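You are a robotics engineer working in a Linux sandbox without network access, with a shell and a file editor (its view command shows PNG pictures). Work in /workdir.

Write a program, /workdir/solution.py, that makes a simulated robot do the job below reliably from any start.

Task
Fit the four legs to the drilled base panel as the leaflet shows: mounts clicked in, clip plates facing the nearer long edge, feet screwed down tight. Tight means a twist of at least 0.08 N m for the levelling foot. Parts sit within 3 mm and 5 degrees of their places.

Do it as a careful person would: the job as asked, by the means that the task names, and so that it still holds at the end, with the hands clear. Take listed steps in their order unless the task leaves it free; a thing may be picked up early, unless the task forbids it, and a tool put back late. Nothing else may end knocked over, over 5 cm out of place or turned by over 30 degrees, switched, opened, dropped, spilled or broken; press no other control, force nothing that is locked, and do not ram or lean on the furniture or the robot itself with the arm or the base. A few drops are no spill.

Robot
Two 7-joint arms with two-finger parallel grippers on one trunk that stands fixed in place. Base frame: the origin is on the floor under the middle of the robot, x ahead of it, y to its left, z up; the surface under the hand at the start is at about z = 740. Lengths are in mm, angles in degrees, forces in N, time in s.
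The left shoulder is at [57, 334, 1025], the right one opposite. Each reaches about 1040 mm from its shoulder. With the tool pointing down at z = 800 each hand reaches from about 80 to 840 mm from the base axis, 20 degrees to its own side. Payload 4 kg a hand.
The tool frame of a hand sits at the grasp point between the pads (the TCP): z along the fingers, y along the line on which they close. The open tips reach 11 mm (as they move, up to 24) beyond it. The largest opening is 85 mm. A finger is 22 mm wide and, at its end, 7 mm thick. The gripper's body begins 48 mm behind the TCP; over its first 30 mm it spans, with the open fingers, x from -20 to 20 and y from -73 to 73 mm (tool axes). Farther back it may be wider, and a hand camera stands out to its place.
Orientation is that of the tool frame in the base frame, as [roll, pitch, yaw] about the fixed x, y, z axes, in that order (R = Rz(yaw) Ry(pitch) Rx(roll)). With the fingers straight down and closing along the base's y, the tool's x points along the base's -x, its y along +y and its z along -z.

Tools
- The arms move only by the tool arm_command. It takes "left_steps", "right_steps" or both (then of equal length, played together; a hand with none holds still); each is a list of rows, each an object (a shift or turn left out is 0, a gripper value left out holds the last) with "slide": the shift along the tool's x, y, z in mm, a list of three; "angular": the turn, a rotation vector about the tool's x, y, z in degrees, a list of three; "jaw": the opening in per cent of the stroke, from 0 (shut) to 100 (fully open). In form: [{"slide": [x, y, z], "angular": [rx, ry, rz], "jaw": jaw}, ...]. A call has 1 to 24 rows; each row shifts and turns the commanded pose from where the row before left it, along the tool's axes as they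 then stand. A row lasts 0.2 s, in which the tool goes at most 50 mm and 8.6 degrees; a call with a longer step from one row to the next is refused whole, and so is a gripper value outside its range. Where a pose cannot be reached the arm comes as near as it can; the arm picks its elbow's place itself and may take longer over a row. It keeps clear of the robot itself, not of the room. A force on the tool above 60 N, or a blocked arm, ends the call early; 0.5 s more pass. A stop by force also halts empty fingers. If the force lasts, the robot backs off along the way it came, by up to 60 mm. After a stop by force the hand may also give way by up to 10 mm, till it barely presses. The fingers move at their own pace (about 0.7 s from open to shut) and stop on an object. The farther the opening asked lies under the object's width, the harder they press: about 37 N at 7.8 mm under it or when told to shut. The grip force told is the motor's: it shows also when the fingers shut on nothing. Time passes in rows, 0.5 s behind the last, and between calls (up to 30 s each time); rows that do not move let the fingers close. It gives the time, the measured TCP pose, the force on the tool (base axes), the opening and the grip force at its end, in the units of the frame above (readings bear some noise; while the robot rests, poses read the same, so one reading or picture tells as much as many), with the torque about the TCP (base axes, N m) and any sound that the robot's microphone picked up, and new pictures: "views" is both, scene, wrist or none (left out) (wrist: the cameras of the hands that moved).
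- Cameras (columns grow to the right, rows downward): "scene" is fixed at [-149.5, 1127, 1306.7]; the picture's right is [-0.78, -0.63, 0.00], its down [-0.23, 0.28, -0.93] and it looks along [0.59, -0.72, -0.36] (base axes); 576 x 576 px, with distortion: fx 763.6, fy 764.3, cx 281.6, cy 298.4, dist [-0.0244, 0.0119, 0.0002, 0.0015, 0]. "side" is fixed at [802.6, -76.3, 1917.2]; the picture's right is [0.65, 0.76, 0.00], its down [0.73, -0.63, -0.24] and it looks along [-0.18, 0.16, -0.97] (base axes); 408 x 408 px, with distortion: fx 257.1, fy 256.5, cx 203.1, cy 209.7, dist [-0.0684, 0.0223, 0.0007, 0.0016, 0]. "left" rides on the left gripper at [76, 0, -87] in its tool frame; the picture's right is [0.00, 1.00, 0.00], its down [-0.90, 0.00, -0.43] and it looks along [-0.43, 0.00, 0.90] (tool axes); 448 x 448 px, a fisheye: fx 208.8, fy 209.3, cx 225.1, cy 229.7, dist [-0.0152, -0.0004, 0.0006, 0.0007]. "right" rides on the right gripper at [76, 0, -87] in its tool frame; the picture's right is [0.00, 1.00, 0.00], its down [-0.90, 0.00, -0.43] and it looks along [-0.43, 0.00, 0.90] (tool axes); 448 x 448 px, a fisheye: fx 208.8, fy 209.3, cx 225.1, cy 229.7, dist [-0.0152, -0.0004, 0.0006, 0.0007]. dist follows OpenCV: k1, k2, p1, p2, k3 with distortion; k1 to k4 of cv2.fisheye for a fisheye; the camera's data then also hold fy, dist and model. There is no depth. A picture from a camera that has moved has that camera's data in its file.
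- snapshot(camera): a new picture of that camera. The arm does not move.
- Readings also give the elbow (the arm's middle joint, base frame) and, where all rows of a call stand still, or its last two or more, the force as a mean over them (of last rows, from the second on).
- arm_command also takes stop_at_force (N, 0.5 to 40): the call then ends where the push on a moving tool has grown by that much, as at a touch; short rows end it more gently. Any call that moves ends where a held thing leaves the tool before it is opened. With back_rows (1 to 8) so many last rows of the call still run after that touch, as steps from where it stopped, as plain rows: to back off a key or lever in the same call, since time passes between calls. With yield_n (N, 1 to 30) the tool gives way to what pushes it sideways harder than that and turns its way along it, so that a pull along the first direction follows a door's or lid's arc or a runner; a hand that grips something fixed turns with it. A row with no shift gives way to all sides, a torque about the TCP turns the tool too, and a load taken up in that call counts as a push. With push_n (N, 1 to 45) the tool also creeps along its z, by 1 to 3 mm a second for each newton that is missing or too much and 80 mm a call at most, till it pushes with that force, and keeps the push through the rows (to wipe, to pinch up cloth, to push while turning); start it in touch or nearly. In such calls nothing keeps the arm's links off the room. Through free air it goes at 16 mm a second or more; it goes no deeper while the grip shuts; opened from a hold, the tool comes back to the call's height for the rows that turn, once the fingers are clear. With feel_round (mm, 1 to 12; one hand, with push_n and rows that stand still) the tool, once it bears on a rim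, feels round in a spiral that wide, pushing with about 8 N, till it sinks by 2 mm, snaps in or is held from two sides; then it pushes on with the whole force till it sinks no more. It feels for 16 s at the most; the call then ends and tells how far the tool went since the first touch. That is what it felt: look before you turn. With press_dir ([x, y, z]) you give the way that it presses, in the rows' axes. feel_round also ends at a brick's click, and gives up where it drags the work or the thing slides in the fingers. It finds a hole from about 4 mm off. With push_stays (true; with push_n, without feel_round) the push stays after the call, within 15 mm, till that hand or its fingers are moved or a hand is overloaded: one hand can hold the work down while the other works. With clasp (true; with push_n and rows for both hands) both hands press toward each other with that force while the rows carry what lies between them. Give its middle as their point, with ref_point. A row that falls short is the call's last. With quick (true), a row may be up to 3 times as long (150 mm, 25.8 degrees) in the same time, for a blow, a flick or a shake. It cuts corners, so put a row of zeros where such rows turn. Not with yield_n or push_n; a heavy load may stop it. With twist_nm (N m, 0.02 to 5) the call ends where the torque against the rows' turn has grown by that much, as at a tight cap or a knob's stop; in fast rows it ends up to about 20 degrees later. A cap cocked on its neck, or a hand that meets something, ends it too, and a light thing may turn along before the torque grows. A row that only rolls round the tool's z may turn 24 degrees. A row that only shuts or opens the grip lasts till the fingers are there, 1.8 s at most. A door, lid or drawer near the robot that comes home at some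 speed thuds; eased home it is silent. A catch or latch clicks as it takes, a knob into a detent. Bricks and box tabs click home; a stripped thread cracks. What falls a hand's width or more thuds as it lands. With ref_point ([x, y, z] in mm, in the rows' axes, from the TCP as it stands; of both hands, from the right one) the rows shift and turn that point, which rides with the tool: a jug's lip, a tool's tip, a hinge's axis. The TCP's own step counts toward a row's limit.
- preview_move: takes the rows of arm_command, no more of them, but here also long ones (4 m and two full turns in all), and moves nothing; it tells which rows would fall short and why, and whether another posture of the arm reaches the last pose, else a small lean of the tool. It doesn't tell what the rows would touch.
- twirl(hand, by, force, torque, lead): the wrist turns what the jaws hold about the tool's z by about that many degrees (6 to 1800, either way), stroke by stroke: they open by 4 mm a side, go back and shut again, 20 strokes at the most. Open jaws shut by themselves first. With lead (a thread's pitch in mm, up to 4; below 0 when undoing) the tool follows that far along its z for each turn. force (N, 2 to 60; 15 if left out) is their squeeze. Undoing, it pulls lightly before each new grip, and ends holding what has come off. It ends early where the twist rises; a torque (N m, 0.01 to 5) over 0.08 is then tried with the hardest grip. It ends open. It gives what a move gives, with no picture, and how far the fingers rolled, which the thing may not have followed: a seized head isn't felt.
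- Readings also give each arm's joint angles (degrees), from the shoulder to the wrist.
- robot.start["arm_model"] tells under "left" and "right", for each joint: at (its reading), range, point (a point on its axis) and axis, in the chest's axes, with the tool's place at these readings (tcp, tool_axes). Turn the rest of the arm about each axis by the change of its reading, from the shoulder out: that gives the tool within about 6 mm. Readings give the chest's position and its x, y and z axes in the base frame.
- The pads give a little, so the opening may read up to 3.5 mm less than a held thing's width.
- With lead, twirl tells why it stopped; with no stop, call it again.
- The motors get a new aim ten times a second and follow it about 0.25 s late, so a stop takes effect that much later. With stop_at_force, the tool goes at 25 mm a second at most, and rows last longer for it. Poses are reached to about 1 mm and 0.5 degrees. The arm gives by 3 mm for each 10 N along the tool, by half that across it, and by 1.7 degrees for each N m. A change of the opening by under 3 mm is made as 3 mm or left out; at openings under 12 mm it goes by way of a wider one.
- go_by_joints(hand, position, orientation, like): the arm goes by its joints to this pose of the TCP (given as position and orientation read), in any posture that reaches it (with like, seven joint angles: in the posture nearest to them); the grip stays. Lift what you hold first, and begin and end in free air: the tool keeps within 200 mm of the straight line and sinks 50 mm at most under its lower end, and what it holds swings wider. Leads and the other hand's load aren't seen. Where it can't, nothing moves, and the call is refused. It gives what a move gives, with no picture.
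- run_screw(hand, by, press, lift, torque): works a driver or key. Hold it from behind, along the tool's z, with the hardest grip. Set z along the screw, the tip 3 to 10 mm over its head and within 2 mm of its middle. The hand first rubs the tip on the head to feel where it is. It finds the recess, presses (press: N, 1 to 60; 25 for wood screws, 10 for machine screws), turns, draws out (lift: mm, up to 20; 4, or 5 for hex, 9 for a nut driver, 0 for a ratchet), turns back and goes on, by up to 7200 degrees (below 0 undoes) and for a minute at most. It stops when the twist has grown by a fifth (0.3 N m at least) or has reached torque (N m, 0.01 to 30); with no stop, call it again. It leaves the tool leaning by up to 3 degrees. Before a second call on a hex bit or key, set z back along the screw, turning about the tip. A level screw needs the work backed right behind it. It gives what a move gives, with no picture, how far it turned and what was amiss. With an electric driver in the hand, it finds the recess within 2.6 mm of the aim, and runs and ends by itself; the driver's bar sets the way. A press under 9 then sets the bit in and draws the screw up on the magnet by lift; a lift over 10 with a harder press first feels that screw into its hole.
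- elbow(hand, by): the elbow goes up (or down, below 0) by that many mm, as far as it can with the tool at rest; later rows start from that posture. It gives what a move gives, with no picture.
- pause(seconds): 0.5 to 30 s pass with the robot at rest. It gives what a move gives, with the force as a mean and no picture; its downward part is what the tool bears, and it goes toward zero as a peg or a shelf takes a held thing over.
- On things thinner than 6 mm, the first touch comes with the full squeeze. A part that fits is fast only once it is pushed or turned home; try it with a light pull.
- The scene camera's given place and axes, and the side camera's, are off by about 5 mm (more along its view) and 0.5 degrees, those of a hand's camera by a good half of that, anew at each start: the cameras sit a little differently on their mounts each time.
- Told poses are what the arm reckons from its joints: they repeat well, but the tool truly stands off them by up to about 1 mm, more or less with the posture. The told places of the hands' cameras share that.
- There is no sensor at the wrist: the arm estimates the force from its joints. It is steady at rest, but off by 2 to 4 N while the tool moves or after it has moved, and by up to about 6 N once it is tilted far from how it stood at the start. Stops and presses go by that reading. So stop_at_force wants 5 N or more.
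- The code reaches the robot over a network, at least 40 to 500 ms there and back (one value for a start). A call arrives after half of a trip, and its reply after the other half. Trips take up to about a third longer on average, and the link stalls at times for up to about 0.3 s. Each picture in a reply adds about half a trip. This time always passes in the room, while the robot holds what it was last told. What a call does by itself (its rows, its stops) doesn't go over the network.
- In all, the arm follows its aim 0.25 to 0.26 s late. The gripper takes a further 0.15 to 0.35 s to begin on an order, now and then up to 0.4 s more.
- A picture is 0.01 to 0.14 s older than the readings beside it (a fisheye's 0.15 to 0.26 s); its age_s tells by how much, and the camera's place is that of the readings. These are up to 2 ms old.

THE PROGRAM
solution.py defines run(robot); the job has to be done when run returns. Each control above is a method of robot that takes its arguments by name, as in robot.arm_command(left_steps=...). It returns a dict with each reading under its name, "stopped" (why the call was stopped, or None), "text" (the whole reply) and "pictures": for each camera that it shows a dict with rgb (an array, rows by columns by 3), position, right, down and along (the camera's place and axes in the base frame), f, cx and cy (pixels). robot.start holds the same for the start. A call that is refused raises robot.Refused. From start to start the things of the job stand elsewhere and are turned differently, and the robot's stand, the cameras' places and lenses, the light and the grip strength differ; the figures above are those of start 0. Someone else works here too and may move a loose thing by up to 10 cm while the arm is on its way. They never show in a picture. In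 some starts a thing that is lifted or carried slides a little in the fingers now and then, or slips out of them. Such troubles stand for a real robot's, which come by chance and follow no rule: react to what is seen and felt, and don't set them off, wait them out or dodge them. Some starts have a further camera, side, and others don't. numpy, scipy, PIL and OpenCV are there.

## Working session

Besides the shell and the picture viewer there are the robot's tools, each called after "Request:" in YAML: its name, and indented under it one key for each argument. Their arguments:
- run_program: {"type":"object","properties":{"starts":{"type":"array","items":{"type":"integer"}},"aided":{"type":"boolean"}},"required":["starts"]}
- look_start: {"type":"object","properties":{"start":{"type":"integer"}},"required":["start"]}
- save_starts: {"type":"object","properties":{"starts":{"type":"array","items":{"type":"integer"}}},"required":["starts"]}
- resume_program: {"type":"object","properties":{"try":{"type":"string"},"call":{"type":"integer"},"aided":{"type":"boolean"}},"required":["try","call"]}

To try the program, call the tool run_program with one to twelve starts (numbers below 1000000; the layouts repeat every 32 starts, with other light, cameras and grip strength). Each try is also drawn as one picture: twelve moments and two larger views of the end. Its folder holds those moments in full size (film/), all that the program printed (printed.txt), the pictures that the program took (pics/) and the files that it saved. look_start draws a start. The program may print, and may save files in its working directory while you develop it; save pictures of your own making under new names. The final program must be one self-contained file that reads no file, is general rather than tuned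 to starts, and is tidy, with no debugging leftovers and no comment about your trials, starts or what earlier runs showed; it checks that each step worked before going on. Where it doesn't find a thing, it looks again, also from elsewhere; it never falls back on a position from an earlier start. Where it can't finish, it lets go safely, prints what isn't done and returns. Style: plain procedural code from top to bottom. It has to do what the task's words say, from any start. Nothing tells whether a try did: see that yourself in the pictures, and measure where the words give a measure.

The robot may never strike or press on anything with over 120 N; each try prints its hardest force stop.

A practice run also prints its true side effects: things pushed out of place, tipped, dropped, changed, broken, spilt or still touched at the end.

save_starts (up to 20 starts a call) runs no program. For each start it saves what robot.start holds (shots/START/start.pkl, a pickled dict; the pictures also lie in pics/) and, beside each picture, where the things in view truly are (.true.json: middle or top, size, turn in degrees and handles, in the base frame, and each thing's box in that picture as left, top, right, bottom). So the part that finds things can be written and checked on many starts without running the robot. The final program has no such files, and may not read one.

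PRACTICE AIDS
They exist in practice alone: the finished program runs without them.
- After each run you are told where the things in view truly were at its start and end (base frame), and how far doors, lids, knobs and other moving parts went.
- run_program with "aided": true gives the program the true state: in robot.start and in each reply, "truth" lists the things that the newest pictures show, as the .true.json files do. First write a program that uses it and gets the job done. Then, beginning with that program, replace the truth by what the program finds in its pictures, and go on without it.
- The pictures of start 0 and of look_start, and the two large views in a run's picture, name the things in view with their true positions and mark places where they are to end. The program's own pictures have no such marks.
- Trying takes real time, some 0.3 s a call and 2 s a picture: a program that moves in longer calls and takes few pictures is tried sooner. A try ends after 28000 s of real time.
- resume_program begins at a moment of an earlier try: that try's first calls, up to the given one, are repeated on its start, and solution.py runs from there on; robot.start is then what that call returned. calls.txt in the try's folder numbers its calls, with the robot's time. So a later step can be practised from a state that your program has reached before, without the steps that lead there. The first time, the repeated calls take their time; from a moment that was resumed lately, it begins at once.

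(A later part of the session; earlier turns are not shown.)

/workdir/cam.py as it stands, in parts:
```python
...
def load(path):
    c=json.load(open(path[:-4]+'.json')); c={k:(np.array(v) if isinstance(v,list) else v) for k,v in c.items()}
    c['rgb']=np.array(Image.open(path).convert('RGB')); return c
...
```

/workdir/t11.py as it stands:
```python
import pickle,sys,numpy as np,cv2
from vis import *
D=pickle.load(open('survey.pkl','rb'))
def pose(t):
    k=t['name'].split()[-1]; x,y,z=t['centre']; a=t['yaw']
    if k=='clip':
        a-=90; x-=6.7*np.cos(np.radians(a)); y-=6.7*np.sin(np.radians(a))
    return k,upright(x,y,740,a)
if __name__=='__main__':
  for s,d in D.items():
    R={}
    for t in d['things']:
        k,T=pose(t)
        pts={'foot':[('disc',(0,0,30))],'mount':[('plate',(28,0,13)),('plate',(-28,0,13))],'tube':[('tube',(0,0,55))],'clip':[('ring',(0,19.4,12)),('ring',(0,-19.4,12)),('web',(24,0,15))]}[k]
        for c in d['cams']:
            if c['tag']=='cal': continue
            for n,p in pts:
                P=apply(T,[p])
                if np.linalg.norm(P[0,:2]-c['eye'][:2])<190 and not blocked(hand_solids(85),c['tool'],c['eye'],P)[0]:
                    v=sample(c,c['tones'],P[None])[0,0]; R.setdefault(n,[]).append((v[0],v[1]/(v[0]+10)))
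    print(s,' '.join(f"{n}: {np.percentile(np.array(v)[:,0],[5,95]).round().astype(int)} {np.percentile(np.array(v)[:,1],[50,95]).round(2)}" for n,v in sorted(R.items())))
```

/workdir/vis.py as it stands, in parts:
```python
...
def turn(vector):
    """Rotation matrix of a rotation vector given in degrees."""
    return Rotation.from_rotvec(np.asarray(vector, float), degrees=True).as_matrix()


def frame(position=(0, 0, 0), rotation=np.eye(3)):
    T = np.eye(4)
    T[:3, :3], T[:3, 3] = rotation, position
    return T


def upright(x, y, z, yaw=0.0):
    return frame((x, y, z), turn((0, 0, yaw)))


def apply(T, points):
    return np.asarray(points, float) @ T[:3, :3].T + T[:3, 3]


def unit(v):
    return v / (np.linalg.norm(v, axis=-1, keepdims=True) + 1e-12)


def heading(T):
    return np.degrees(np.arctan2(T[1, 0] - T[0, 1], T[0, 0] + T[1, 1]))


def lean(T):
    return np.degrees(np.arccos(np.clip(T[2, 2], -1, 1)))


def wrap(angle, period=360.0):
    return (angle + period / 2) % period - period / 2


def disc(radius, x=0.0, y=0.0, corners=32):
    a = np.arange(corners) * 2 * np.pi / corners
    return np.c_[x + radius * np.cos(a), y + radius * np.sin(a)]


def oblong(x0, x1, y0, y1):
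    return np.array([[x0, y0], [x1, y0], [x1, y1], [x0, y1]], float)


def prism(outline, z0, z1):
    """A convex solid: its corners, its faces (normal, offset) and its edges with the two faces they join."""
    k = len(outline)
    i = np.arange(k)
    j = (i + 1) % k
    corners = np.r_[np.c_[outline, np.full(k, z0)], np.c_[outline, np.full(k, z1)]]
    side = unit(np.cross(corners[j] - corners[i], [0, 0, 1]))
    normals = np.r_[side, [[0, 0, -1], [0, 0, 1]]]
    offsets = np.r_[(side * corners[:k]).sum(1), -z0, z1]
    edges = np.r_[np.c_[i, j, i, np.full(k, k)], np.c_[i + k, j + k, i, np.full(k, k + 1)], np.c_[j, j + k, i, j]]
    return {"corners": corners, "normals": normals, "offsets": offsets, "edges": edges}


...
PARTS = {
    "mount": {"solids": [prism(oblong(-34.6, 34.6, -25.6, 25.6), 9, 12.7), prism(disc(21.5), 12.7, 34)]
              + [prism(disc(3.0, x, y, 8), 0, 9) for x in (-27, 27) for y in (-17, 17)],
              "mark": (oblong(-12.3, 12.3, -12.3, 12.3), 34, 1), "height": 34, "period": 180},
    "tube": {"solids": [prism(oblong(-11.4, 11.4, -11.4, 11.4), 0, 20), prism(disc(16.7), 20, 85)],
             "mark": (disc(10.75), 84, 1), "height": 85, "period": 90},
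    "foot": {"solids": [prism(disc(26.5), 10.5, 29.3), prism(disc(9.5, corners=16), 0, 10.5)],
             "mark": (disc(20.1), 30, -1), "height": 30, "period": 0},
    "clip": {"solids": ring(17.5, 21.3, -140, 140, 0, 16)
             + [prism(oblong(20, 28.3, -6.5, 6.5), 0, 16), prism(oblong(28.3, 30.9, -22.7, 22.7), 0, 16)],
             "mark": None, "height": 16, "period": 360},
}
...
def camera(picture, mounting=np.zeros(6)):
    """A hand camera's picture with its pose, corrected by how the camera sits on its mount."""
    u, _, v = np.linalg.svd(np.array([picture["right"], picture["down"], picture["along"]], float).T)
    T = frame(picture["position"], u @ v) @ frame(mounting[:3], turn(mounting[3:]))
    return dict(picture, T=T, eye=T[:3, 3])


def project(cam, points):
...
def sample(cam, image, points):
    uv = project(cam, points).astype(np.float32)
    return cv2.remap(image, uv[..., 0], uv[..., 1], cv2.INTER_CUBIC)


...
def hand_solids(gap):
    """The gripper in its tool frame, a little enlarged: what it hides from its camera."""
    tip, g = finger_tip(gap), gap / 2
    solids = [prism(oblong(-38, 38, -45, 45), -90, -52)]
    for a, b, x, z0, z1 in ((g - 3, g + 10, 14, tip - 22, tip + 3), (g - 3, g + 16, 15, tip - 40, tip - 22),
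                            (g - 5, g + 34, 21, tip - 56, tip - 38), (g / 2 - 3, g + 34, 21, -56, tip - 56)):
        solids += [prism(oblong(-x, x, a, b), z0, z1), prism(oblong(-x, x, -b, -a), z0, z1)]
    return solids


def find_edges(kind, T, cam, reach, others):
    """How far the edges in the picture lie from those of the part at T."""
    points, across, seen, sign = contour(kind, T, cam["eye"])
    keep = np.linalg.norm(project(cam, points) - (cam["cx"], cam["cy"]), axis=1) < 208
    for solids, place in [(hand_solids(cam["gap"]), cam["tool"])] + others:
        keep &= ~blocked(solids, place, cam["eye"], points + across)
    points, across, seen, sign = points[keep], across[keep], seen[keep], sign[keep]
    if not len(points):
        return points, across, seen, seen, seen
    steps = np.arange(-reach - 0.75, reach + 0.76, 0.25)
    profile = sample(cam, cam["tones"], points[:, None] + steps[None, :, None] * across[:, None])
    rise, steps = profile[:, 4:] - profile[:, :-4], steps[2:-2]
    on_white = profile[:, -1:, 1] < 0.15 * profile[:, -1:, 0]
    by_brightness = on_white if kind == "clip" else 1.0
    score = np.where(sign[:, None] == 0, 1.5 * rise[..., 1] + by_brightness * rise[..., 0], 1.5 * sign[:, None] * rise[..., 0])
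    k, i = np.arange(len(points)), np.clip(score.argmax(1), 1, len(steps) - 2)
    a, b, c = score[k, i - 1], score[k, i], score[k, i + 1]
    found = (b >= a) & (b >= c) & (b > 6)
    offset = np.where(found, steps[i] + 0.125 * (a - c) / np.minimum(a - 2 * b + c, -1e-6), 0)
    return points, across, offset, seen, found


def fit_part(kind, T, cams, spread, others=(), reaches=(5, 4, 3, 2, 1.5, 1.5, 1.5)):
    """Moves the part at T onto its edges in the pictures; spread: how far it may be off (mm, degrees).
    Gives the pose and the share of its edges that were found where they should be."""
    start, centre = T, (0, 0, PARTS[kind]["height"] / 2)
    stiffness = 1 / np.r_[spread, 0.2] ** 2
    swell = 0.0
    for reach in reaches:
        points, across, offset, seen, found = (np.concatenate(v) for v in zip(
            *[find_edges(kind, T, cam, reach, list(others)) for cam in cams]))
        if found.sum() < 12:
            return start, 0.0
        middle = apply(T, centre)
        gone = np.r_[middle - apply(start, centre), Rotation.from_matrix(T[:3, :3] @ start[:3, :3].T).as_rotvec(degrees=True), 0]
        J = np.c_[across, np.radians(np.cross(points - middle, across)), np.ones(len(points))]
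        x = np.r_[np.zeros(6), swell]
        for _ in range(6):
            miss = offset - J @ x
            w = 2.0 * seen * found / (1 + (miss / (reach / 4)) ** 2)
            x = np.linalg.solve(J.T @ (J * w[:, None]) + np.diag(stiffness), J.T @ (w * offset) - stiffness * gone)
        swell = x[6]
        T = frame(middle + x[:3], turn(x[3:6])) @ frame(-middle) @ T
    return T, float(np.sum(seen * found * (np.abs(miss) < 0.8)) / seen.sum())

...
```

View /workdir/v/a.png

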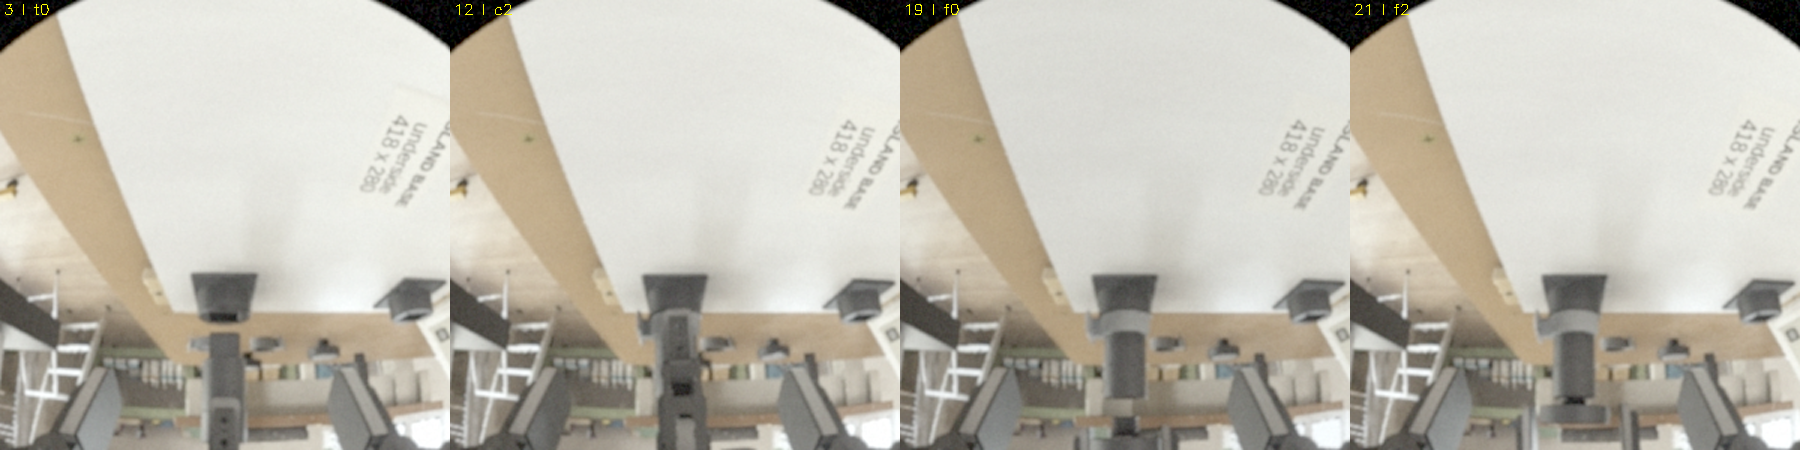

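```bash
cd /workdir; cat > t12.py <<'E'
import pickle,numpy as np,cv2
from PIL import Image
from vis import *
L=pickle.load(open('runs/007_start0/log.pkl','rb'))
ims=[]
for i in (3,19,20,21,24):
    c=camera(L[i],np.array([1.38,-1.09,2.35,-0.03,0.11,-0.08]))
    x,z=np.meshgrid(np.arange(-45,45,0.25)+516,np.arange(910,750,-0.25))
    im=sample(c,c['rgb'],np.dstack([x,np.full(x.shape,-131.),z])); im=(255*(im/255.)**0.55).astype(np.uint8)
    for k in range(760,910,10): im[int((910-k)*4),::8]=(0,255,255); cv2.putText(im,str(k),(0,int((910-k)*4)),0,0.35,(255,0,0),1)
    ims.append(im)
Image.fromarray(np.hstack(ims)).save('v/a.png')
E
python t12.py
```

```text
(no output)
```

View /workdir/v/a.png

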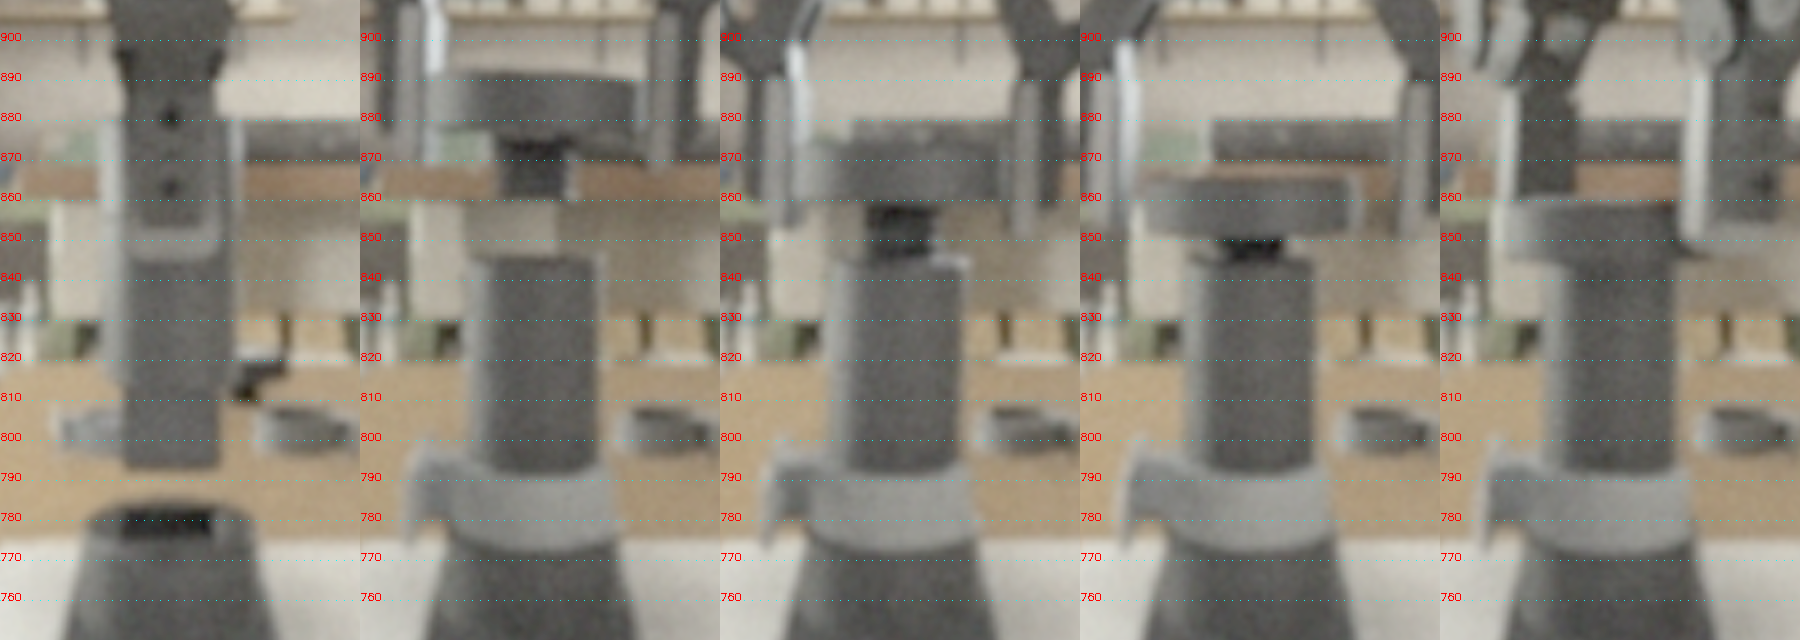

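```bash
cd /workdir; python - <<'E'
s=open('vis.py').read()
s=s.replace('''    return {"corners": corners, "normals": normals, "offsets": offsets, "edges": edges}''','''    wire = np.concatenate([np.linspace(a, b, int(np.linalg.norm(b - a) / 6) + 2) for a, b in corners[edges[:, :2]]])
    return {"corners": corners, "normals": normals, "offsets": offsets, "edges": edges, "wire": np.unique(wire.round(3), axis=0)}''')
s=s.replace("prism(disc(26.5), 10.5, 29.3), prism(disc(9.5, corners=16), 0, 10.5)","prism(disc(26.6), 16, 29.5), prism(disc(9, corners=16), 0, 16)")
s=s.replace('''"height": 34, "period": 180}''','''"height": 34, "period": 180,
              "rests": [((0, 0, 0), 180), ((180, 0, 0), 180), ((101, 0, 0), 360), ((0, 122, 0), 360)]}''')
s=s.replace('''"height": 85, "period": 90}''','''"height": 85, "period": 90,
             "rests": [((0, 0, 0), 90), ((90, 0, 0), 360)]}''')
s=s.replace('''"height": 30, "period": 0}''','''"height": 30, "period": 15,
             "rests": [((0, 0, 0), 15), ((180, 0, 0), 15), ((42, 0, 0), 360), ((90, 0, 0), 360)]}''')
s=s.replace('''"height": 16, "period": 360}''','''"height": 16, "period": 360,
             "rests": [((0, 0, 0), 360), ((0, 90, 0), 180), ((0, -90, 0), 180), ((90, 0, 0), 360)]}''')
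s+='''

# ---------------------------------------------------------------- finding the parts

BOARD = prism(oblong(-140, 140, -209, 209), -16, 0)
ON_TABLE = (10, 10, 0.3, 0.1, 0.1, 20)


def wire(kind):
    return np.concatenate([s["wire"] for s in PARTS[kind]["solids"]])


def middle_of(kind, T):
    return apply(T, (0, 0, PARTS[kind]["height"] / 2))


def ground(panel, points):
    """The height of what lies under these points: the panel or the table."""
    local = np.abs(apply(np.linalg.inv(upright(*panel)), points))
    return np.where((local[..., 0] < 140) & (local[..., 1] < 209), panel[2], panel[2] - 16)


def resting(kind, rest, yaw, place):
    """The pose of a part that lies on a level surface with its middle over place."""
    T = frame(rotation=turn((0, 0, yaw)) @ turn(rest))
    return frame(np.asarray(place) - np.r_[middle_of(kind, T)[:2], apply(T, wire(kind))[:, 2].min()]) @ T


def silhouette(cam, solids, T):
    mask = np.zeros(cam["rgb"].shape[:2], np.uint8)
    for s in solids:
        cv2.fillConvexPoly(mask, cv2.convexHull(np.int32(16 * project(cam, apply(T, s["wire"])))), 1, shift=4)
    return mask > 0


def likeness(cam, panel, known):
    """For each pixel, +1 if it looks like a part, -1 if like the table or the panel, 0 if it tells nothing new."""
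    light, warmth = cam["tones"][..., 0], cam["tones"][..., 1]
    on_panel = silhouette(cam, [BOARD], upright(*panel))
    white = np.percentile(light[on_panel], 80) if on_panel.sum() > 2000 else 200
    dark = np.where(on_panel, np.clip((0.75 - light / white) / 0.1, -1, 1), np.clip((180 - light) / 25, 0, 1))
    image = np.minimum(dark, np.clip((0.24 - warmth / (light + 10)) / 0.12, -1, 1))
    rows, columns = np.indices(light.shape)
    image[(np.hypot(columns - cam["cx"], rows - cam["cy"]) > 212) | silhouette(cam, hand_solids(cam["gap"]), cam["tool"])] = 0
    for thing in known:
        image[covered(cam, thing["kind"], thing["T"])] = 0
    return image.astype(np.float32)


def covered(cam, kind, T):
    return cv2.dilate(np.uint8(silhouette(cam, PARTS[kind]["solids"], T)), np.ones((5, 5), np.uint8)) > 0


def best_cover(kind, T, views):
    """Slides the part at T to where it covers most that looks like a part: the score, its share and the pose."""
    steps = np.arange(-24, 25, 3.0)
    shifts = np.array([[x, y, 0] for x in steps for y in steps])
    score, size, middle = np.zeros(len(shifts)), 1, middle_of(kind, T)
    for cam, image in views:
        pixels = np.argwhere(silhouette(cam, PARTS[kind]["solids"], T))
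        stride = len(pixels) // 300 + 1
        moves = np.round(project(cam, middle + shifts) - project(cam, middle)).astype(int)[:, None, ::-1]
        at = np.clip(pixels[::stride] + moves, 0, len(image) - 1)
        values = image[at[..., 0], at[..., 1]]
        score, size = score + stride * values.sum(1), size + stride * (values != 0).sum(1)
    best = score.argmax()
    return score[best], score[best] / size[best], frame(shifts[best]) @ T


def identify(seed, views, others):
    """The part that best explains the pictures near a place on the table, or None."""
    for toppled in (False, True):
        options = []
        for kind, part in PARTS.items():
            for rest, period in part["rests"][1:] if toppled else part["rests"][:1]:
                poses = [resting(kind, rest, yaw, seed) for yaw in np.arange(0, period, 15)]
                options.append(max((best_cover(kind, T, views) + (kind,) for T in poses), key=lambda o: o[0]))
        options.sort(key=lambda o: -o[0])
        fits = []
        for score, share, T, kind in options[:3]:
            if share > 0.3 and score > 0.6 * options[0][0]:
                T, quality = fit_part(kind, T, [cam for cam, _ in views], ON_TABLE, others)
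                fits.append({"kind": kind, "T": T, "quality": quality, "share": share, "score": score})
        best = max(fits + ([best] if toppled and best else []), key=lambda f: f["quality"] * f["score"], default=None)
        if best and best["quality"] > (0.5 if toppled else 0.7):
            return best
    return None


def find_parts(cams, panel, known, grid, area):
    """The parts that the pictures show over the area of the grid, other than the known ones."""
    images = [likeness(cam, panel, known) for cam in cams]
    level = grid + (0, 0, 12)
    weights = [np.maximum(unit(cam["eye"] - level)[..., 2], 0) / np.sum((cam["eye"] - level) ** 2, -1) for cam in cams]
    pixels = [np.clip(project(cam, level).round().astype(int), 0, len(cam["rgb"]) - 1) for cam in cams]
    found, area = [], area.copy()
    while True:
        values = np.array([image[at[..., 1], at[..., 0]] for image, at in zip(images, pixels)])
        seen = np.array(weights) * (values != 0)
        heat = cv2.GaussianBlur(np.maximum((seen * values).sum(0) / (seen.sum(0) + 2e-6), 0), (0, 0), 2.5) * area
        i, j = np.unravel_index(heat.argmax(), heat.shape)
        if heat[i, j] < 0.1:
            return found
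        nearby = seen[:, max(i - 5, 0):i + 6, max(j - 5, 0):j + 6].mean((1, 2))
        views = [(cams[k], images[k]) for k in np.argsort(-nearby)[:4] if nearby[k] > 0.1 * nearby.max()]
        others = [(PARTS[t["kind"]]["solids"], t["T"]) for t in known + found if np.linalg.norm(t["T"][:3, 3] - grid[i, j]) < 150]
        thing = identify(grid[i, j], views, others)
        DEBUG(grid[i, j], heat[i, j], thing)
        area &= np.linalg.norm(grid - grid[i, j], axis=2) > 20
        if thing:
            found.append(thing)
            for cam, image in zip(cams, images):
                image[covered(cam, thing["kind"], thing["T"])] = 0


def map_table(cams, panel):
    """A grid over the table, the part of it where loose parts can lie, and points in what stands behind and beside."""
    x, y = np.meshgrid(np.arange(-260, 520, 4.0) + panel[0], np.arange(-680, 681, 4.0) + panel[1], indexing="ij")
    grid = np.dstack([x, y, np.full(x.shape, panel[2] - 16)])
    votes = np.zeros(x.shape)
    for cam in cams:
        light, warmth = np.moveaxis(sample(cam, cam["tones"], grid), 2, 0)
        votes += warmth > 0.3 * (light + 10)
    grid[..., 2] = ground(panel, grid)
    taken = np.uint8((votes < 2) & (grid[..., 2] < panel[2]))
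    taken = cv2.morphologyEx(cv2.morphologyEx(taken, cv2.MORPH_CLOSE, np.ones((3, 3))), cv2.MORPH_OPEN, np.ones((15, 15)))
    height = np.minimum(7 * np.cumsum(taken * (x > panel[0]), axis=0), 280) * taken
    rim = height > cv2.erode(height, np.ones((3, 3)))
    fixtures = np.concatenate([grid[rim & (height > z)] + (0, 0, z) for z in range(0, 280, 14)])
    return grid, cv2.dilate(taken, np.ones((5, 5))) == 0, fixtures
DEBUG=lambda *a:None
'''
open('vis.py','w').write(s)
E
cat > t13.py <<'E'
import pickle,sys,time,numpy as np,cv2
import vis
from vis import *
from t11 import pose,D
from PIL import Image
ims=[]
for s in (map(int,sys.argv[1:]) if len(sys.argv)>1 else D):
    d=D[s]; t0=time.time(); rej=[]
    vis.DEBUG=lambda p,h,t: rej.append((p[:2].round().tolist(),round(h,2))) if t is None else None
    grid,area,fx=map_table(d['cams'],d['panel'])
    F=find_parts(d['cams'],d['panel'],[],grid,area)
    tr=[pose(t) for t in d['things']]; used=set(); out=[]; E=[]
    for k,T in tr:
        m=[i for i,f in enumerate(F) if np.linalg.norm(f['T'][:2,3]-T[:2,3])<15 and f['kind']==k and lean(f['T'])<5]
        if not m: out.append(('MISS',k,T[:2,3].round().tolist()))
        else:
            f=F[m[0]]; used.add(m[0]); E.append((k,np.linalg.norm(f['T'][:2,3]-T[:2,3]),wrap(heading(f['T'])-heading(T),PARTS[k]['period']),f['quality'],f['share']))
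    for i,f in enumerate(F):
        if i not in used: out.append(('FALSE',f['kind'],f['T'][:2,3].round().tolist(),round(lean(f['T'])),round(f['quality'],2),round(f['share'],2)))
    print(s,f"{time.time()-t0:.0f}s pos {max(e[1] for e in E):.1f} q {min(e[3] for e in E):.2f} share {min(e[4] for e in E):.2f} yaw",{k:[round(e[2]) for e in E if e[0]==k] for k in ('mount','tube','clip')},out,'rej',len(rej),rej[:4],len(fx),flush=True)
    ims.append(area[::-1,::-1].astype(np.uint8)*255)
while len(ims)%4: ims.append(0*ims[0])
Image.fromarray(np.vstack([np.hstack(ims[i:i+4]) for i in range(0,len(ims),4)])).save('v/a.png')
E
python t13.py
```

```text
Traceback (most recent call last):
  File "/workdir/t13.py", line 10, in <module>
    grid,area,fx=map_table(d['cams'],d['panel'])
                 ~~~~~~~~~^^^^^^^^^^^^^^^^^^^^^^
  File "/workdir/vis.py", line 427, in map_table
    rim = height > cv2.erode(height, np.ones((3, 3)))
                   ~~~~~~~~~^^^^^^^^^^^^^^^^^^^^^^^^^
cv2.error: OpenCV(4.12.0) /io/opencv/modules/imgproc/src/morph.simd.hpp:756: error: (-213:The function/feature is not implemented) Unsupported data type (=4) in function 'getMorphologyRowFilter'
```

```bash
cd /workdir; sed -i 's/height = np.minimum(7 \* np.cumsum/height = np.minimum(7.0 * np.cumsum/' vis.py; python t13.py
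```

```text
1 140s pos 2.5 q 0.51 share 0.37 yaw {'mount': [0, 0, 0, 0], 'tube': [-1, 2, 26, -28], 'clip': [0, 1, 0, 0]} [] rej 84 [([345.0, 230.0], np.float64(0.4)), ([349.0, 250.0], np.float64(0.35)), ([1025.0, 10.0], np.float64(0.34)), ([1025.0, -30.0], np.float64(0.34))] 72083
13 137s pos 3.1 q 0.51 share 0.58 yaw {'mount': [0, 0, 0, -1], 'tube': [0, 2, -1, 4], 'clip': [0, 0, 1]} [('MISS', 'clip', [489.0, 552.0])] rej 76 [([464.0, 553.0], np.float64(0.56)), ([480.0, 569.0], np.float64(0.37)), ([480.0, 537.0], np.float64(0.36)), ([960.0, 321.0], np.float64(0.32))] 69326
5 119s pos 2.2 q 0.58 share 0.46 yaw {'mount': [1, 0, 1, 0], 'tube': [5, 3, 5, 1], 'clip': [0, -1, 0, 0]} [] rej 71 [([720.0, -641.0], np.float64(0.64)), ([700.0, -621.0], np.float64(0.52)), ([668.0, -621.0], np.float64(0.5)), ([424.0, 79.0], np.float64(0.48))] 71443
7 135s pos 2.7 q 0.60 share 0.49 yaw {'mount': [0, 0, 0, 0], 'tube': [-1, 2, -3, 33], 'clip': [-1, 1, 1, 0]} [] rej 80 [([664.0, -688.0], np.float64(0.66)), ([1024.0, 108.0], np.float64(0.41)), ([684.0, -684.0], np.float64(0.4)), ([1024.0, 84.0], np.float64(0.39))] 71760
Still running in the background as job /tmp/bash_jobs.1000/d61e46471a80 (pid 2947).
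```

```bash
cd /workdir; kill -- -$(cat /tmp/bash_jobs.1000/d61e46471a80/pid); cat > t14.py <<'E'
import pickle,sys,time,numpy as np,cv2
from vis import *
from t11 import pose,D
from PIL import Image
s=int(sys.argv[1]); d=D[s]; ims=[]
for i in map(int,sys.argv[2].split(',')):
    c=d['cams'][i]; l=likeness(c,d['panel'],[])
    ims.append(np.vstack([c['rgb'],np.dstack([np.uint8(127+127*l)]*3)]))
Image.fromarray(np.hstack(ims)).save('v/a.png')
E
python t14.py 13 0,1,8,10
```

```text
(no output)
```

View /workdir/v/a.png

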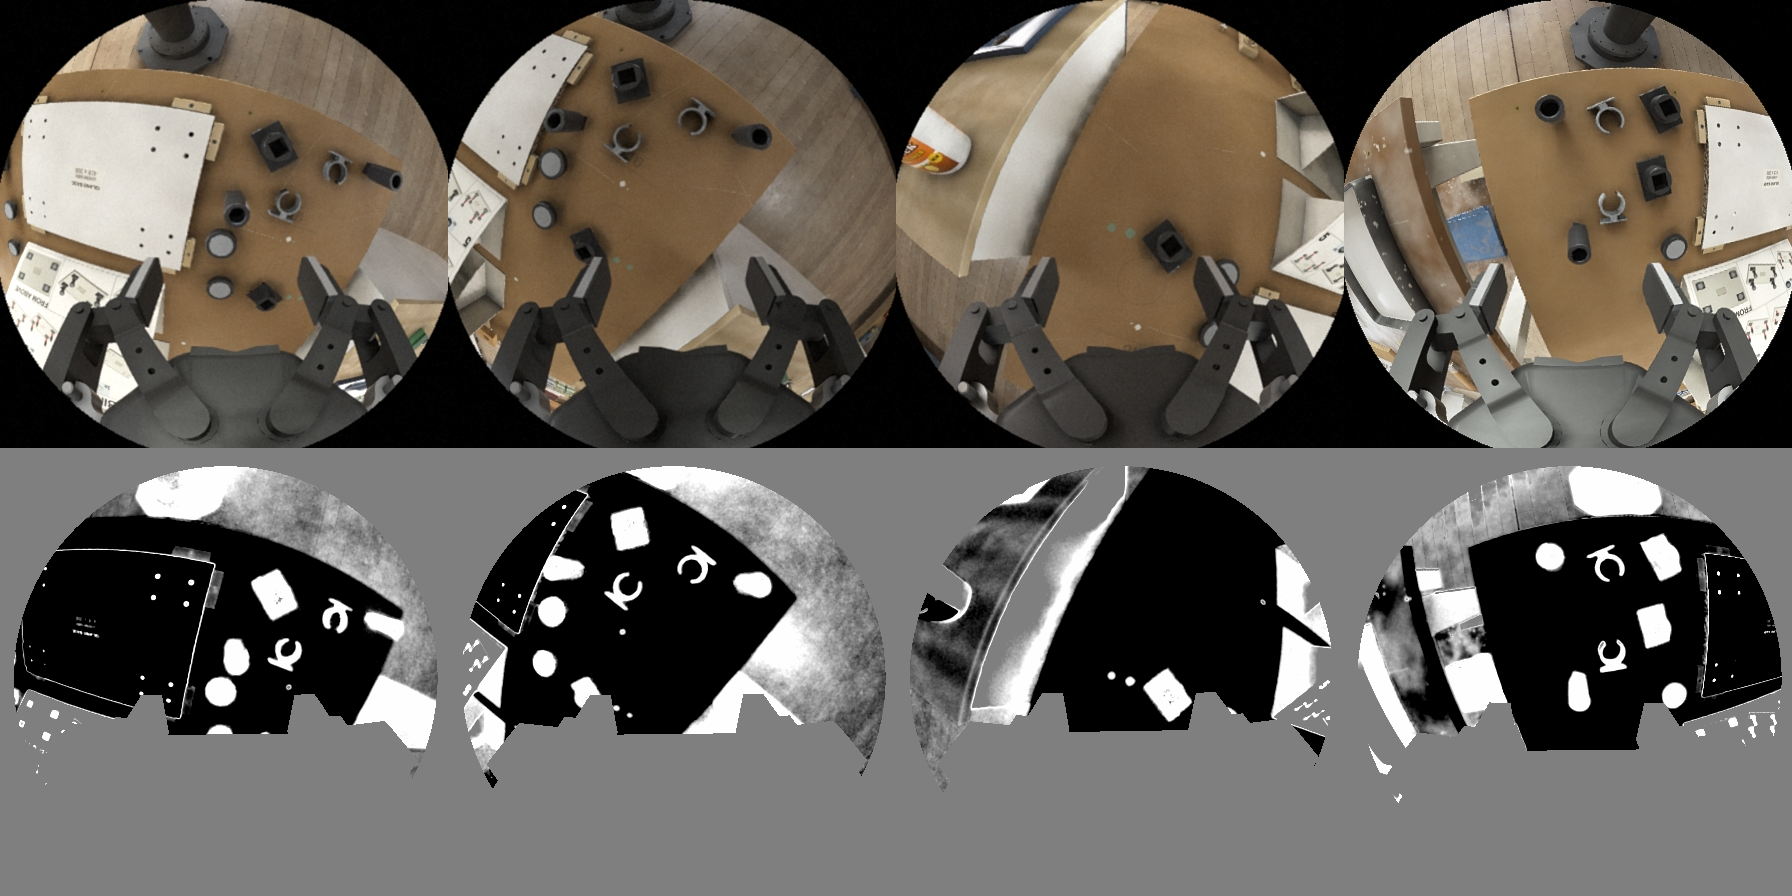

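```bash
cd /workdir; python - <<'E'
s=open('vis.py').read()
s=s.replace("solids = [prism(oblong(-38, 38, -45, 45), -90, -52)]","solids = [prism(oblong(-22, 22, -45, 45), -90, -49), prism(disc(40, corners=12), -90, -76)]")
# edges scale with the size of a pixel
s=s.replace('''    if not len(points):
        return points, across, seen, seen, seen
    steps = np.arange(-reach - 0.75, reach + 0.76, 0.25)
    profile = sample(cam, cam["tones"], points[:, None] + steps[None, :, None] * across[:, None])''','''    if not len(points):
        return points, across, seen, seen, seen, seen
    scale = max(1.0, np.linalg.norm(T[:3, 3] - cam["eye"]) / 190)
    steps = np.arange(-reach - 0.75, reach + 0.76, 0.25)
    profile = sample(cam, cam["tones"], points[:, None] + scale * steps[None, :, None] * across[:, None])''')
s=s.replace("    return points, across, offset, seen, found\n","    return points, across, scale * offset, seen / scale ** 2, found, np.full(len(points), scale)\n")
s=s.replace("points, across, offset, seen, found = (np.concatenate","points, across, offset, seen, found, scale = (np.concatenate")
s=s.replace("            miss = offset - J @ x\n","            miss = (offset - J @ x) / scale\n")
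a=s.index("def likeness(");b=s.index("def covered(")
s=s[:a]+'''def likeness(cam, bench, known):
    """For each pixel, +1 if it looks like a part, -1 if like the table or the panel, 0 if it tells nothing new."""
    light, warmth = cam["tones"][..., 0], cam["tones"][..., 1]
    on_panel = silhouette(cam, [BOARD], upright(*bench["panel"]))
    white = np.percentile(light[on_panel], 80) if on_panel.sum() > 2000 else 200
    dark = np.where(on_panel, np.clip((0.75 - light / white) / 0.1, -1, 1), np.clip((190 - light) / 25, 0, 1))
    image = np.minimum(dark, np.clip((0.24 - warmth / (light + 10)) / 0.12, -1, 1))
    rows, columns = np.indices(light.shape)
    hidden = (np.hypot(columns - cam["cx"], rows - cam["cy"]) > 212) | silhouette(cam, hand_solids(cam["gap"]), cam["tool"])
    for thing in known:
        hidden |= covered(cam, thing["kind"], thing["T"])
    table = np.zeros(light.shape, np.uint8)
    cv2.fillPoly(table, [np.int32(project(cam, bench["outline"]))], 1)
    return np.float32(np.where(hidden | ((table == 0) & (image > 0)), 0, image))


'''+s[b:]
a=s.index("def identify(");b=s.index("def find_parts(")
s=s[:a]+'''def identify(seed, views, others):
    """The part that best explains the pictures near a place on the table, or None."""
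    options, fits = [], []
    for kind, part in PARTS.items():
        for rest, period in part["rests"]:
            poses = [resting(kind, rest, yaw, seed) for yaw in np.arange(0, period, 15)]
            score, share, T = max((best_cover(kind, T, views) for T in poses), key=lambda o: o[0])
            options.append((score * (0.9 if any(rest) else 1), share, T, kind))
    options.sort(key=lambda o: -o[0])
    for score, share, T, kind in options[:4]:
        if share > 0.3 and score > 0.6 * options[0][0]:
            T, quality = fit_part(kind, T, [cam for cam, _ in views], ON_TABLE, others)
            if quality > 0.5:
                fits.append((score * quality, {"kind": kind, "T": T, "quality": quality, "share": share}))
    DEBUG2(options, fits)
    return max(fits, key=lambda f: f[0])[1] if fits else None


'''+s[b:]
s=s.replace("def find_parts(cams, panel, known, grid, area):","def find_parts(cams, bench, known, area):").replace("[likeness(cam, panel, known) for cam in cams]\n    level","[likeness(cam, bench, known) for cam in cams]\n    grid = bench[\"grid\"]\n    level")
s=s.replace("found, area = [], area.copy()","found, area = [], area & bench[\"open\"]")
a=s.index("def map_table(")
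s=s[:a]+'''def map_bench(cams, panel):
    """A grid over the table, where on it loose parts can lie, and points on what stands behind and beside that."""
    x, y = np.meshgrid(np.arange(-280, 440, 4.0), np.arange(-700, 701, 4.0), indexing="ij")
    grid = apply(upright(*panel), np.dstack([x, y, np.full(x.shape, -16)]))
    tones_seen = np.array([sample(cam, cam["tones"], grid) for cam in cams])
    grid[..., 2] = ground(panel, grid)
    bare = (np.sum(tones_seen[..., 1] > 0.32 * (tones_seen[..., 0] + 10), 0) >= 2) | (grid[..., 2] == panel[2])
    bare &= (bare.mean(0) > 0.5) & (bare.mean(1) > 0.5)[:, None]
    taken = cv2.morphologyEx(cv2.morphologyEx(np.uint8(~bare), cv2.MORPH_OPEN, np.ones((17, 17))), cv2.MORPH_CLOSE, np.ones((21, 21)))
    height = np.minimum(7.0 * np.cumsum(taken * (x > 0), axis=0), 280) * taken
    fixtures = [grid[(height > z) & (cv2.erode(height, np.ones((3, 3))) <= z)] + (0, 0, z) for z in range(0, 280, 14)]
    outline = max(cv2.findContours(1 - taken, cv2.RETR_EXTERNAL, cv2.CHAIN_APPROX_NONE)[0], key=len)[:, 0]
    return {"panel": panel, "grid": grid, "open": cv2.dilate(taken, np.ones((5, 5))) == 0,
            "outline": grid[outline[:, 1], outline[:, 0]], "fixtures": np.concatenate(fixtures)}
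DEBUG=DEBUG2=lambda *a:None
'''
open('vis.py','w').write(s)
t=open('t13.py').read()
t=t.replace("grid,area,fx=map_table(d['cams'],d['panel'])","B=map_bench(d['cams'],d['panel']); area=B['open']; fx=B['fixtures']").replace("find_parts(d['cams'],d['panel'],[],grid,area)","find_parts(d['cams'],B,[],area)").replace("round(h,2)","round(float(h),2)")
open('t13.py','w').write(t)
E
cat > t15.py <<'E'
from vis import *
from t11 import D
from PIL import Image
ims=[]
for s,d in D.items():
    B=map_bench(d['cams'],d['panel']); ims.append(B['open'][::-1,::-1].astype(np.uint8)*200+30); print(len(B['fixtures']),end=' ')
while len(ims)%4: ims.append(0*ims[0])
Image.fromarray(np.vstack([np.hstack(ims[i:i+4]) for i in range(0,len(ims),4)])).save('v/b.png')
E
python t15.py; export OMP_NUM_THREADS=1; timeout 400 python t13.py 13 1 5
```

```text
9934 8737 9843 9871 9623 10089 9452 9082 8743 9004 10074 9859 9756 9305 13 39s pos 3.2 q 0.76 share 0.50 yaw {'mount': [0, 0, 0, -1], 'tube': [0, 1, -1, 4], 'clip': [0, 0, 0, 1]} [] rej 7 [([1040.0, 274.0], 0.2), ([1040.0, 298.0], 0.19), ([1036.0, 318.0], 0.17), ([1040.0, 254.0], 0.16)] 8737
1 72s pos 2.4 q 0.83 share 0.34 yaw {'mount': [0, 0, 0, 0], 'tube': [-1, 0, 2, -2], 'clip': [0, 1, -1, 0]} [] rej 30 [([837.0, 298.0], 0.61), ([817.0, 302.0], 0.54), ([825.0, 282.0], 0.49), ([857.0, 302.0], 0.49)] 9934
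5 108s pos 2.3 q 0.85 share 0.46 yaw {'mount': [1, 0, 1, 0], 'tube': [4, 2, -3, 1], 'clip': [0, 0, 0, 0]} [] rej 48 [([928.0, 147.0], 0.75), ([932.0, 167.0], 0.74), ([952.0, 163.0], 0.69), ([976.0, 167.0], 0.68)] 9843
```

View /workdir/v/b.png

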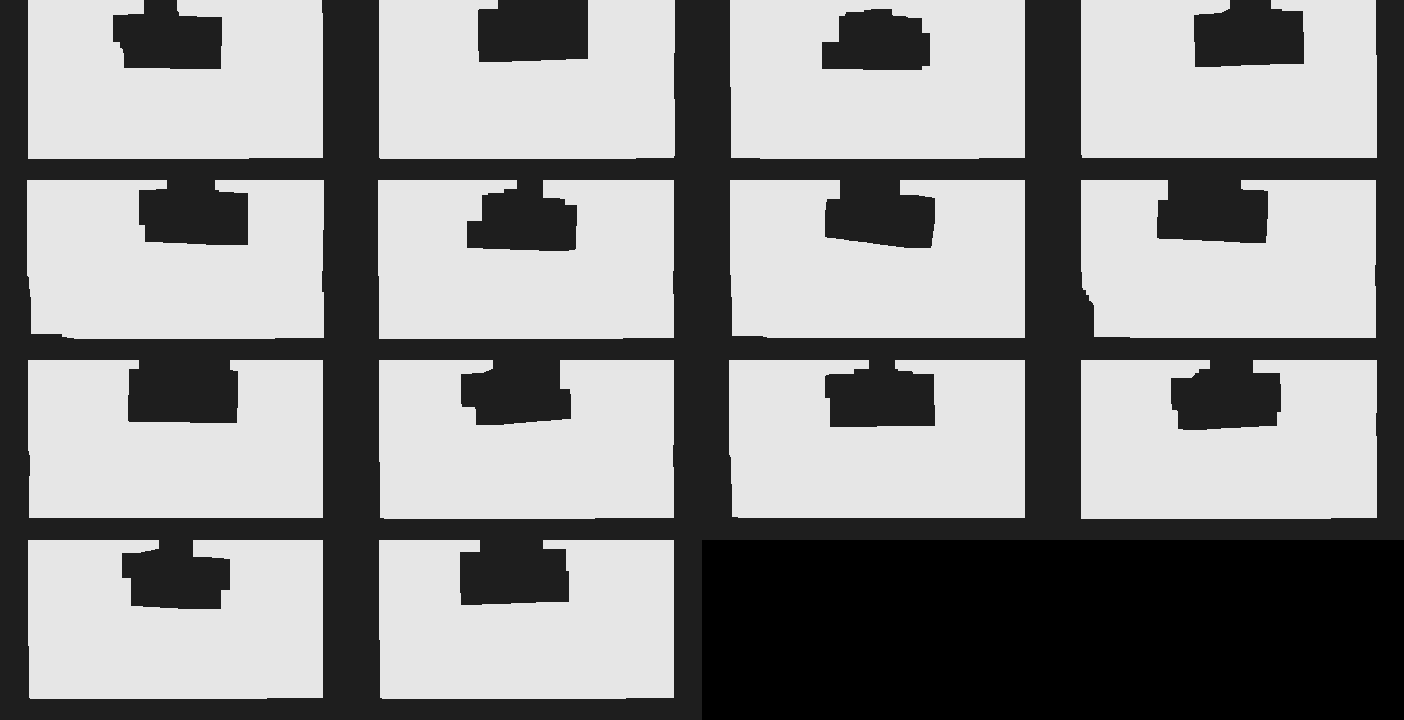

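```bash
cd /workdir; python - <<'E'
s=open('vis.py').read()
s=s.replace("cv2.morphologyEx(np.uint8(~bare), cv2.MORPH_OPEN","cv2.morphologyEx(cv2.medianBlur(np.uint8(~bare), 9), cv2.MORPH_OPEN")
s=s.replace("np.arange(-280, 440, 4.0)","np.arange(-280, 420, 4.0)")
open('vis.py','w').write(s)
E
python t15.py; export OMP_NUM_THREADS=1; (timeout 500 python t13.py 1 5 7 0 12 16 17 > o1.txt &  timeout 500 python t13.py 18 19 2 23 27 31 > o2.txt; wait); cut -c1-330 o1.txt o2.txt
```

```text
9031 7940 9200 8528 8071 9263 8570 8009 7997 8303 8944 8814 8833 8025 1 34s pos 2.4 q 0.83 share 0.34 yaw {'mount': [0, 0, 0, 0], 'tube': [-1, 0, 2, 1], 'clip': [0, 1, -1, 0]} [] rej 5 [([769.0, -94.0], 0.17), ([941.0, -113.0], 0.15), ([917.0, -114.0], 0.12), ([765.0, -74.0], 0.11)] 9031
5 31s pos 2.3 q 0.85 share 0.46 yaw {'mount': [1, 0, 1, 0], 'tube': [4, 2, -3, 1], 'clip': [0, 0, 0, 0]} [] rej 3 [([972.0, -237.0], 0.13), ([816.0, -221.0], 0.13), ([904.0, -237.0], 0.12)] 9200
7 31s pos 2.8 q 0.83 share 0.55 yaw {'mount': [1, 0, 0, 0], 'tube': [1, 3, 3, -3], 'clip': [-1, 1, 1, 0]} [] rej 3 [([832.0, -380.0], 0.13), ([648.0, -668.0], 0.1), ([960.0, 64.0], 0.1)] 8528
0 36s pos 2.1 q 0.73 share 0.37 yaw {'mount': [0, 0, 0, 0], 'tube': [2, 0, -2, 28], 'clip': [0, 1, 0, -1]} [] rej 4 [([780.0, -236.0], 0.18), ([952.0, 172.0], 0.12), ([820.0, -264.0], 0.11), ([796.0, 164.0], 0.11)] 8071
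12 32s pos 2.4 q 0.78 share 0.48 yaw {'mount': [0, 0, 0, 0], 'tube': [-2, 1, 2, 41], 'clip': [1, -1, 0, 0]} [] rej 3 [([772.0, 250.0], 0.16), ([768.0, 230.0], 0.13), ([796.0, 266.0], 0.12)] 9263
16 47s pos 2.3 q 0.78 share 0.38 yaw {'mount': [0, 0, 0, 0], 'tube': [-1, 2, 2, -3], 'clip': [-1, 0, 0, 0]} [] rej 10 [([769.0, -218.0], 0.28), ([937.0, -258.0], 0.24), ([769.0, -194.0], 0.18), ([809.0, -246.0], 0.15)] 8570
17 53s pos 2.7 q 0.66 share 0.45 yaw {'mount': [0, 0, 0, -1], 'tube': [1, -1, 5, 0], 'clip': [1, 1, 0, -1]} [] rej 15 [([697.0, 264.0], 0.54), ([701.0, 244.0], 0.34), ([693.0, 284.0], 0.27), ([677.0, 268.0], 0.23)] 8009
18 27s pos 2.7 q 0.83 share 0.55 yaw {'mount': [0, 1, 0, 0], 'tube': [-1, 0, 5, 0], 'clip': [-1, 0, -1, 0]} [] rej 1 [([458.0, 296.0], 0.11)] 7997
19 32s pos 2.2 q 0.84 share 0.48 yaw {'mount': [0, 0, 0, 0], 'tube': [0, 1, 2, 1], 'clip': [0, 0, 0, 0]} [] rej 4 [([827.0, 306.0], 0.15), ([891.0, -106.0], 0.13), ([975.0, -102.0], 0.12), ([867.0, 330.0], 0.11)] 8303
2 42s pos 1.4 q 0.76 share 0.45 yaw {'mount': [0, 0, -1, -1], 'tube': [-2, -1, 1, -3], 'clip': [1, 0, 0, 1]} [] rej 9 [([901.0, -203.0], 0.15), ([781.0, -191.0], 0.15), ([773.0, 209.0], 0.14), ([781.0, 229.0], 0.13)] 8944
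23 40s pos 2.2 q 0.82 share 0.51 yaw {'mount': [0, 0, 0, 0], 'tube': [1, 0, 3, 2], 'clip': [1, 0, 0, 0]} [] rej 8 [([816.0, -86.0], 0.18), ([888.0, -86.0], 0.16), ([840.0, -86.0], 0.13), ([916.0, 358.0], 0.12)] 8814
27 34s pos 2.7 q 0.76 share 0.32 yaw {'mount': [0, 0, 0, 1], 'tube': [2, -3, 1, 1], 'clip': [-1, 0, 0, 0]} [] rej 4 [([929.0, -246.0], 0.17), ([761.0, -210.0], 0.14), ([789.0, 190.0], 0.11), ([765.0, -230.0], 0.1)] 8833
31 30s pos 1.9 q 0.84 share 0.44 yaw {'mount': [0, 0, 0, 0], 'tube': [-1, 2, -1, -2], 'clip': [0, 1, 1, 0]} [] rej 2 [([922.0, -144.0], 0.14), ([826.0, -148.0], 0.12)] 8025
```

View /workdir/v/b.png

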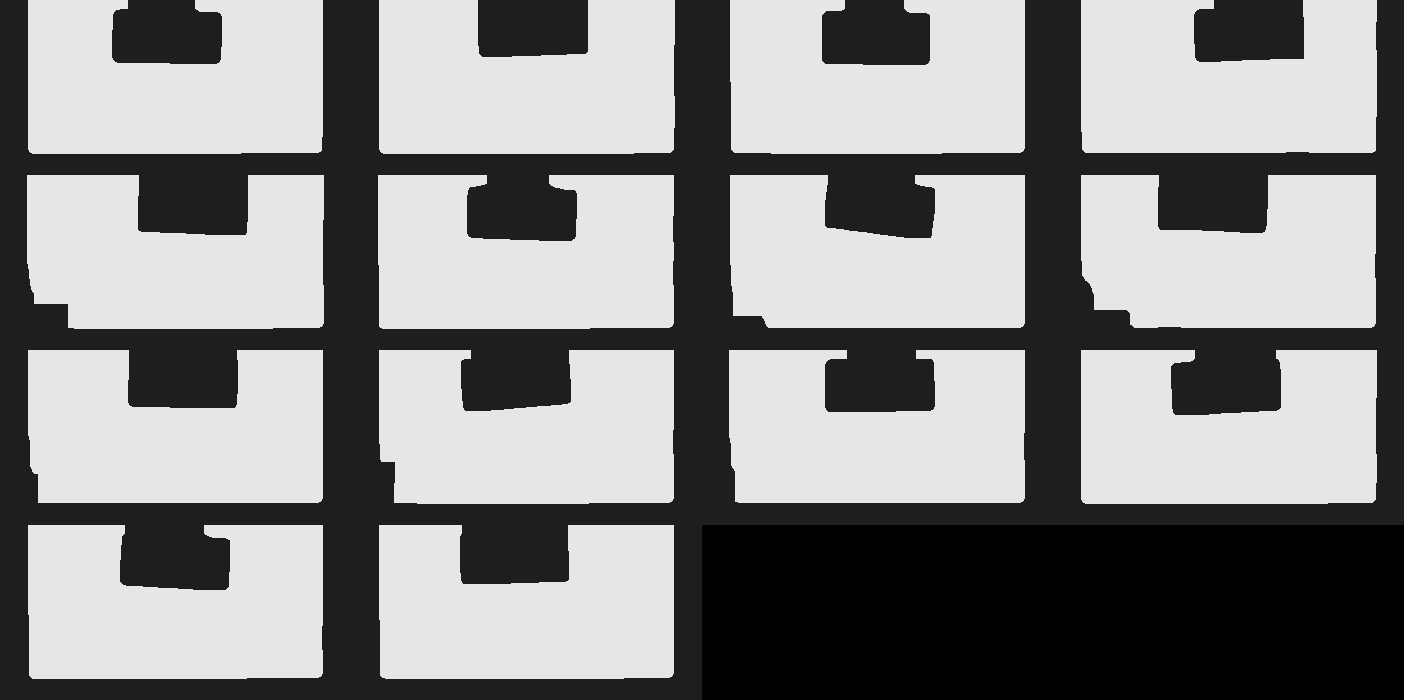

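```bash
cd /workdir; python - <<'E'
s=open('vis.py').read()
s=s.replace('''    bare &= (bare.mean(0) > 0.5) & (bare.mean(1) > 0.5)[:, None]
''','''    bare = (bare | (x < 140)) & (bare.mean(0) > 0.5) & (bare.mean(1) > 0.5)[:, None]
''').replace("> 0.32 * (tones_seen","> 0.3 * (tones_seen")
open('vis.py','w').write(s)
t=open('t14.py').read().replace("likeness(c,d['panel'],[])","likeness(c,map_bench(d['cams'],d['panel']),[])")
open('t14.py','w').write(t)
E
python t14.py 17 1,2,4,6
```

```text
(no output)
```

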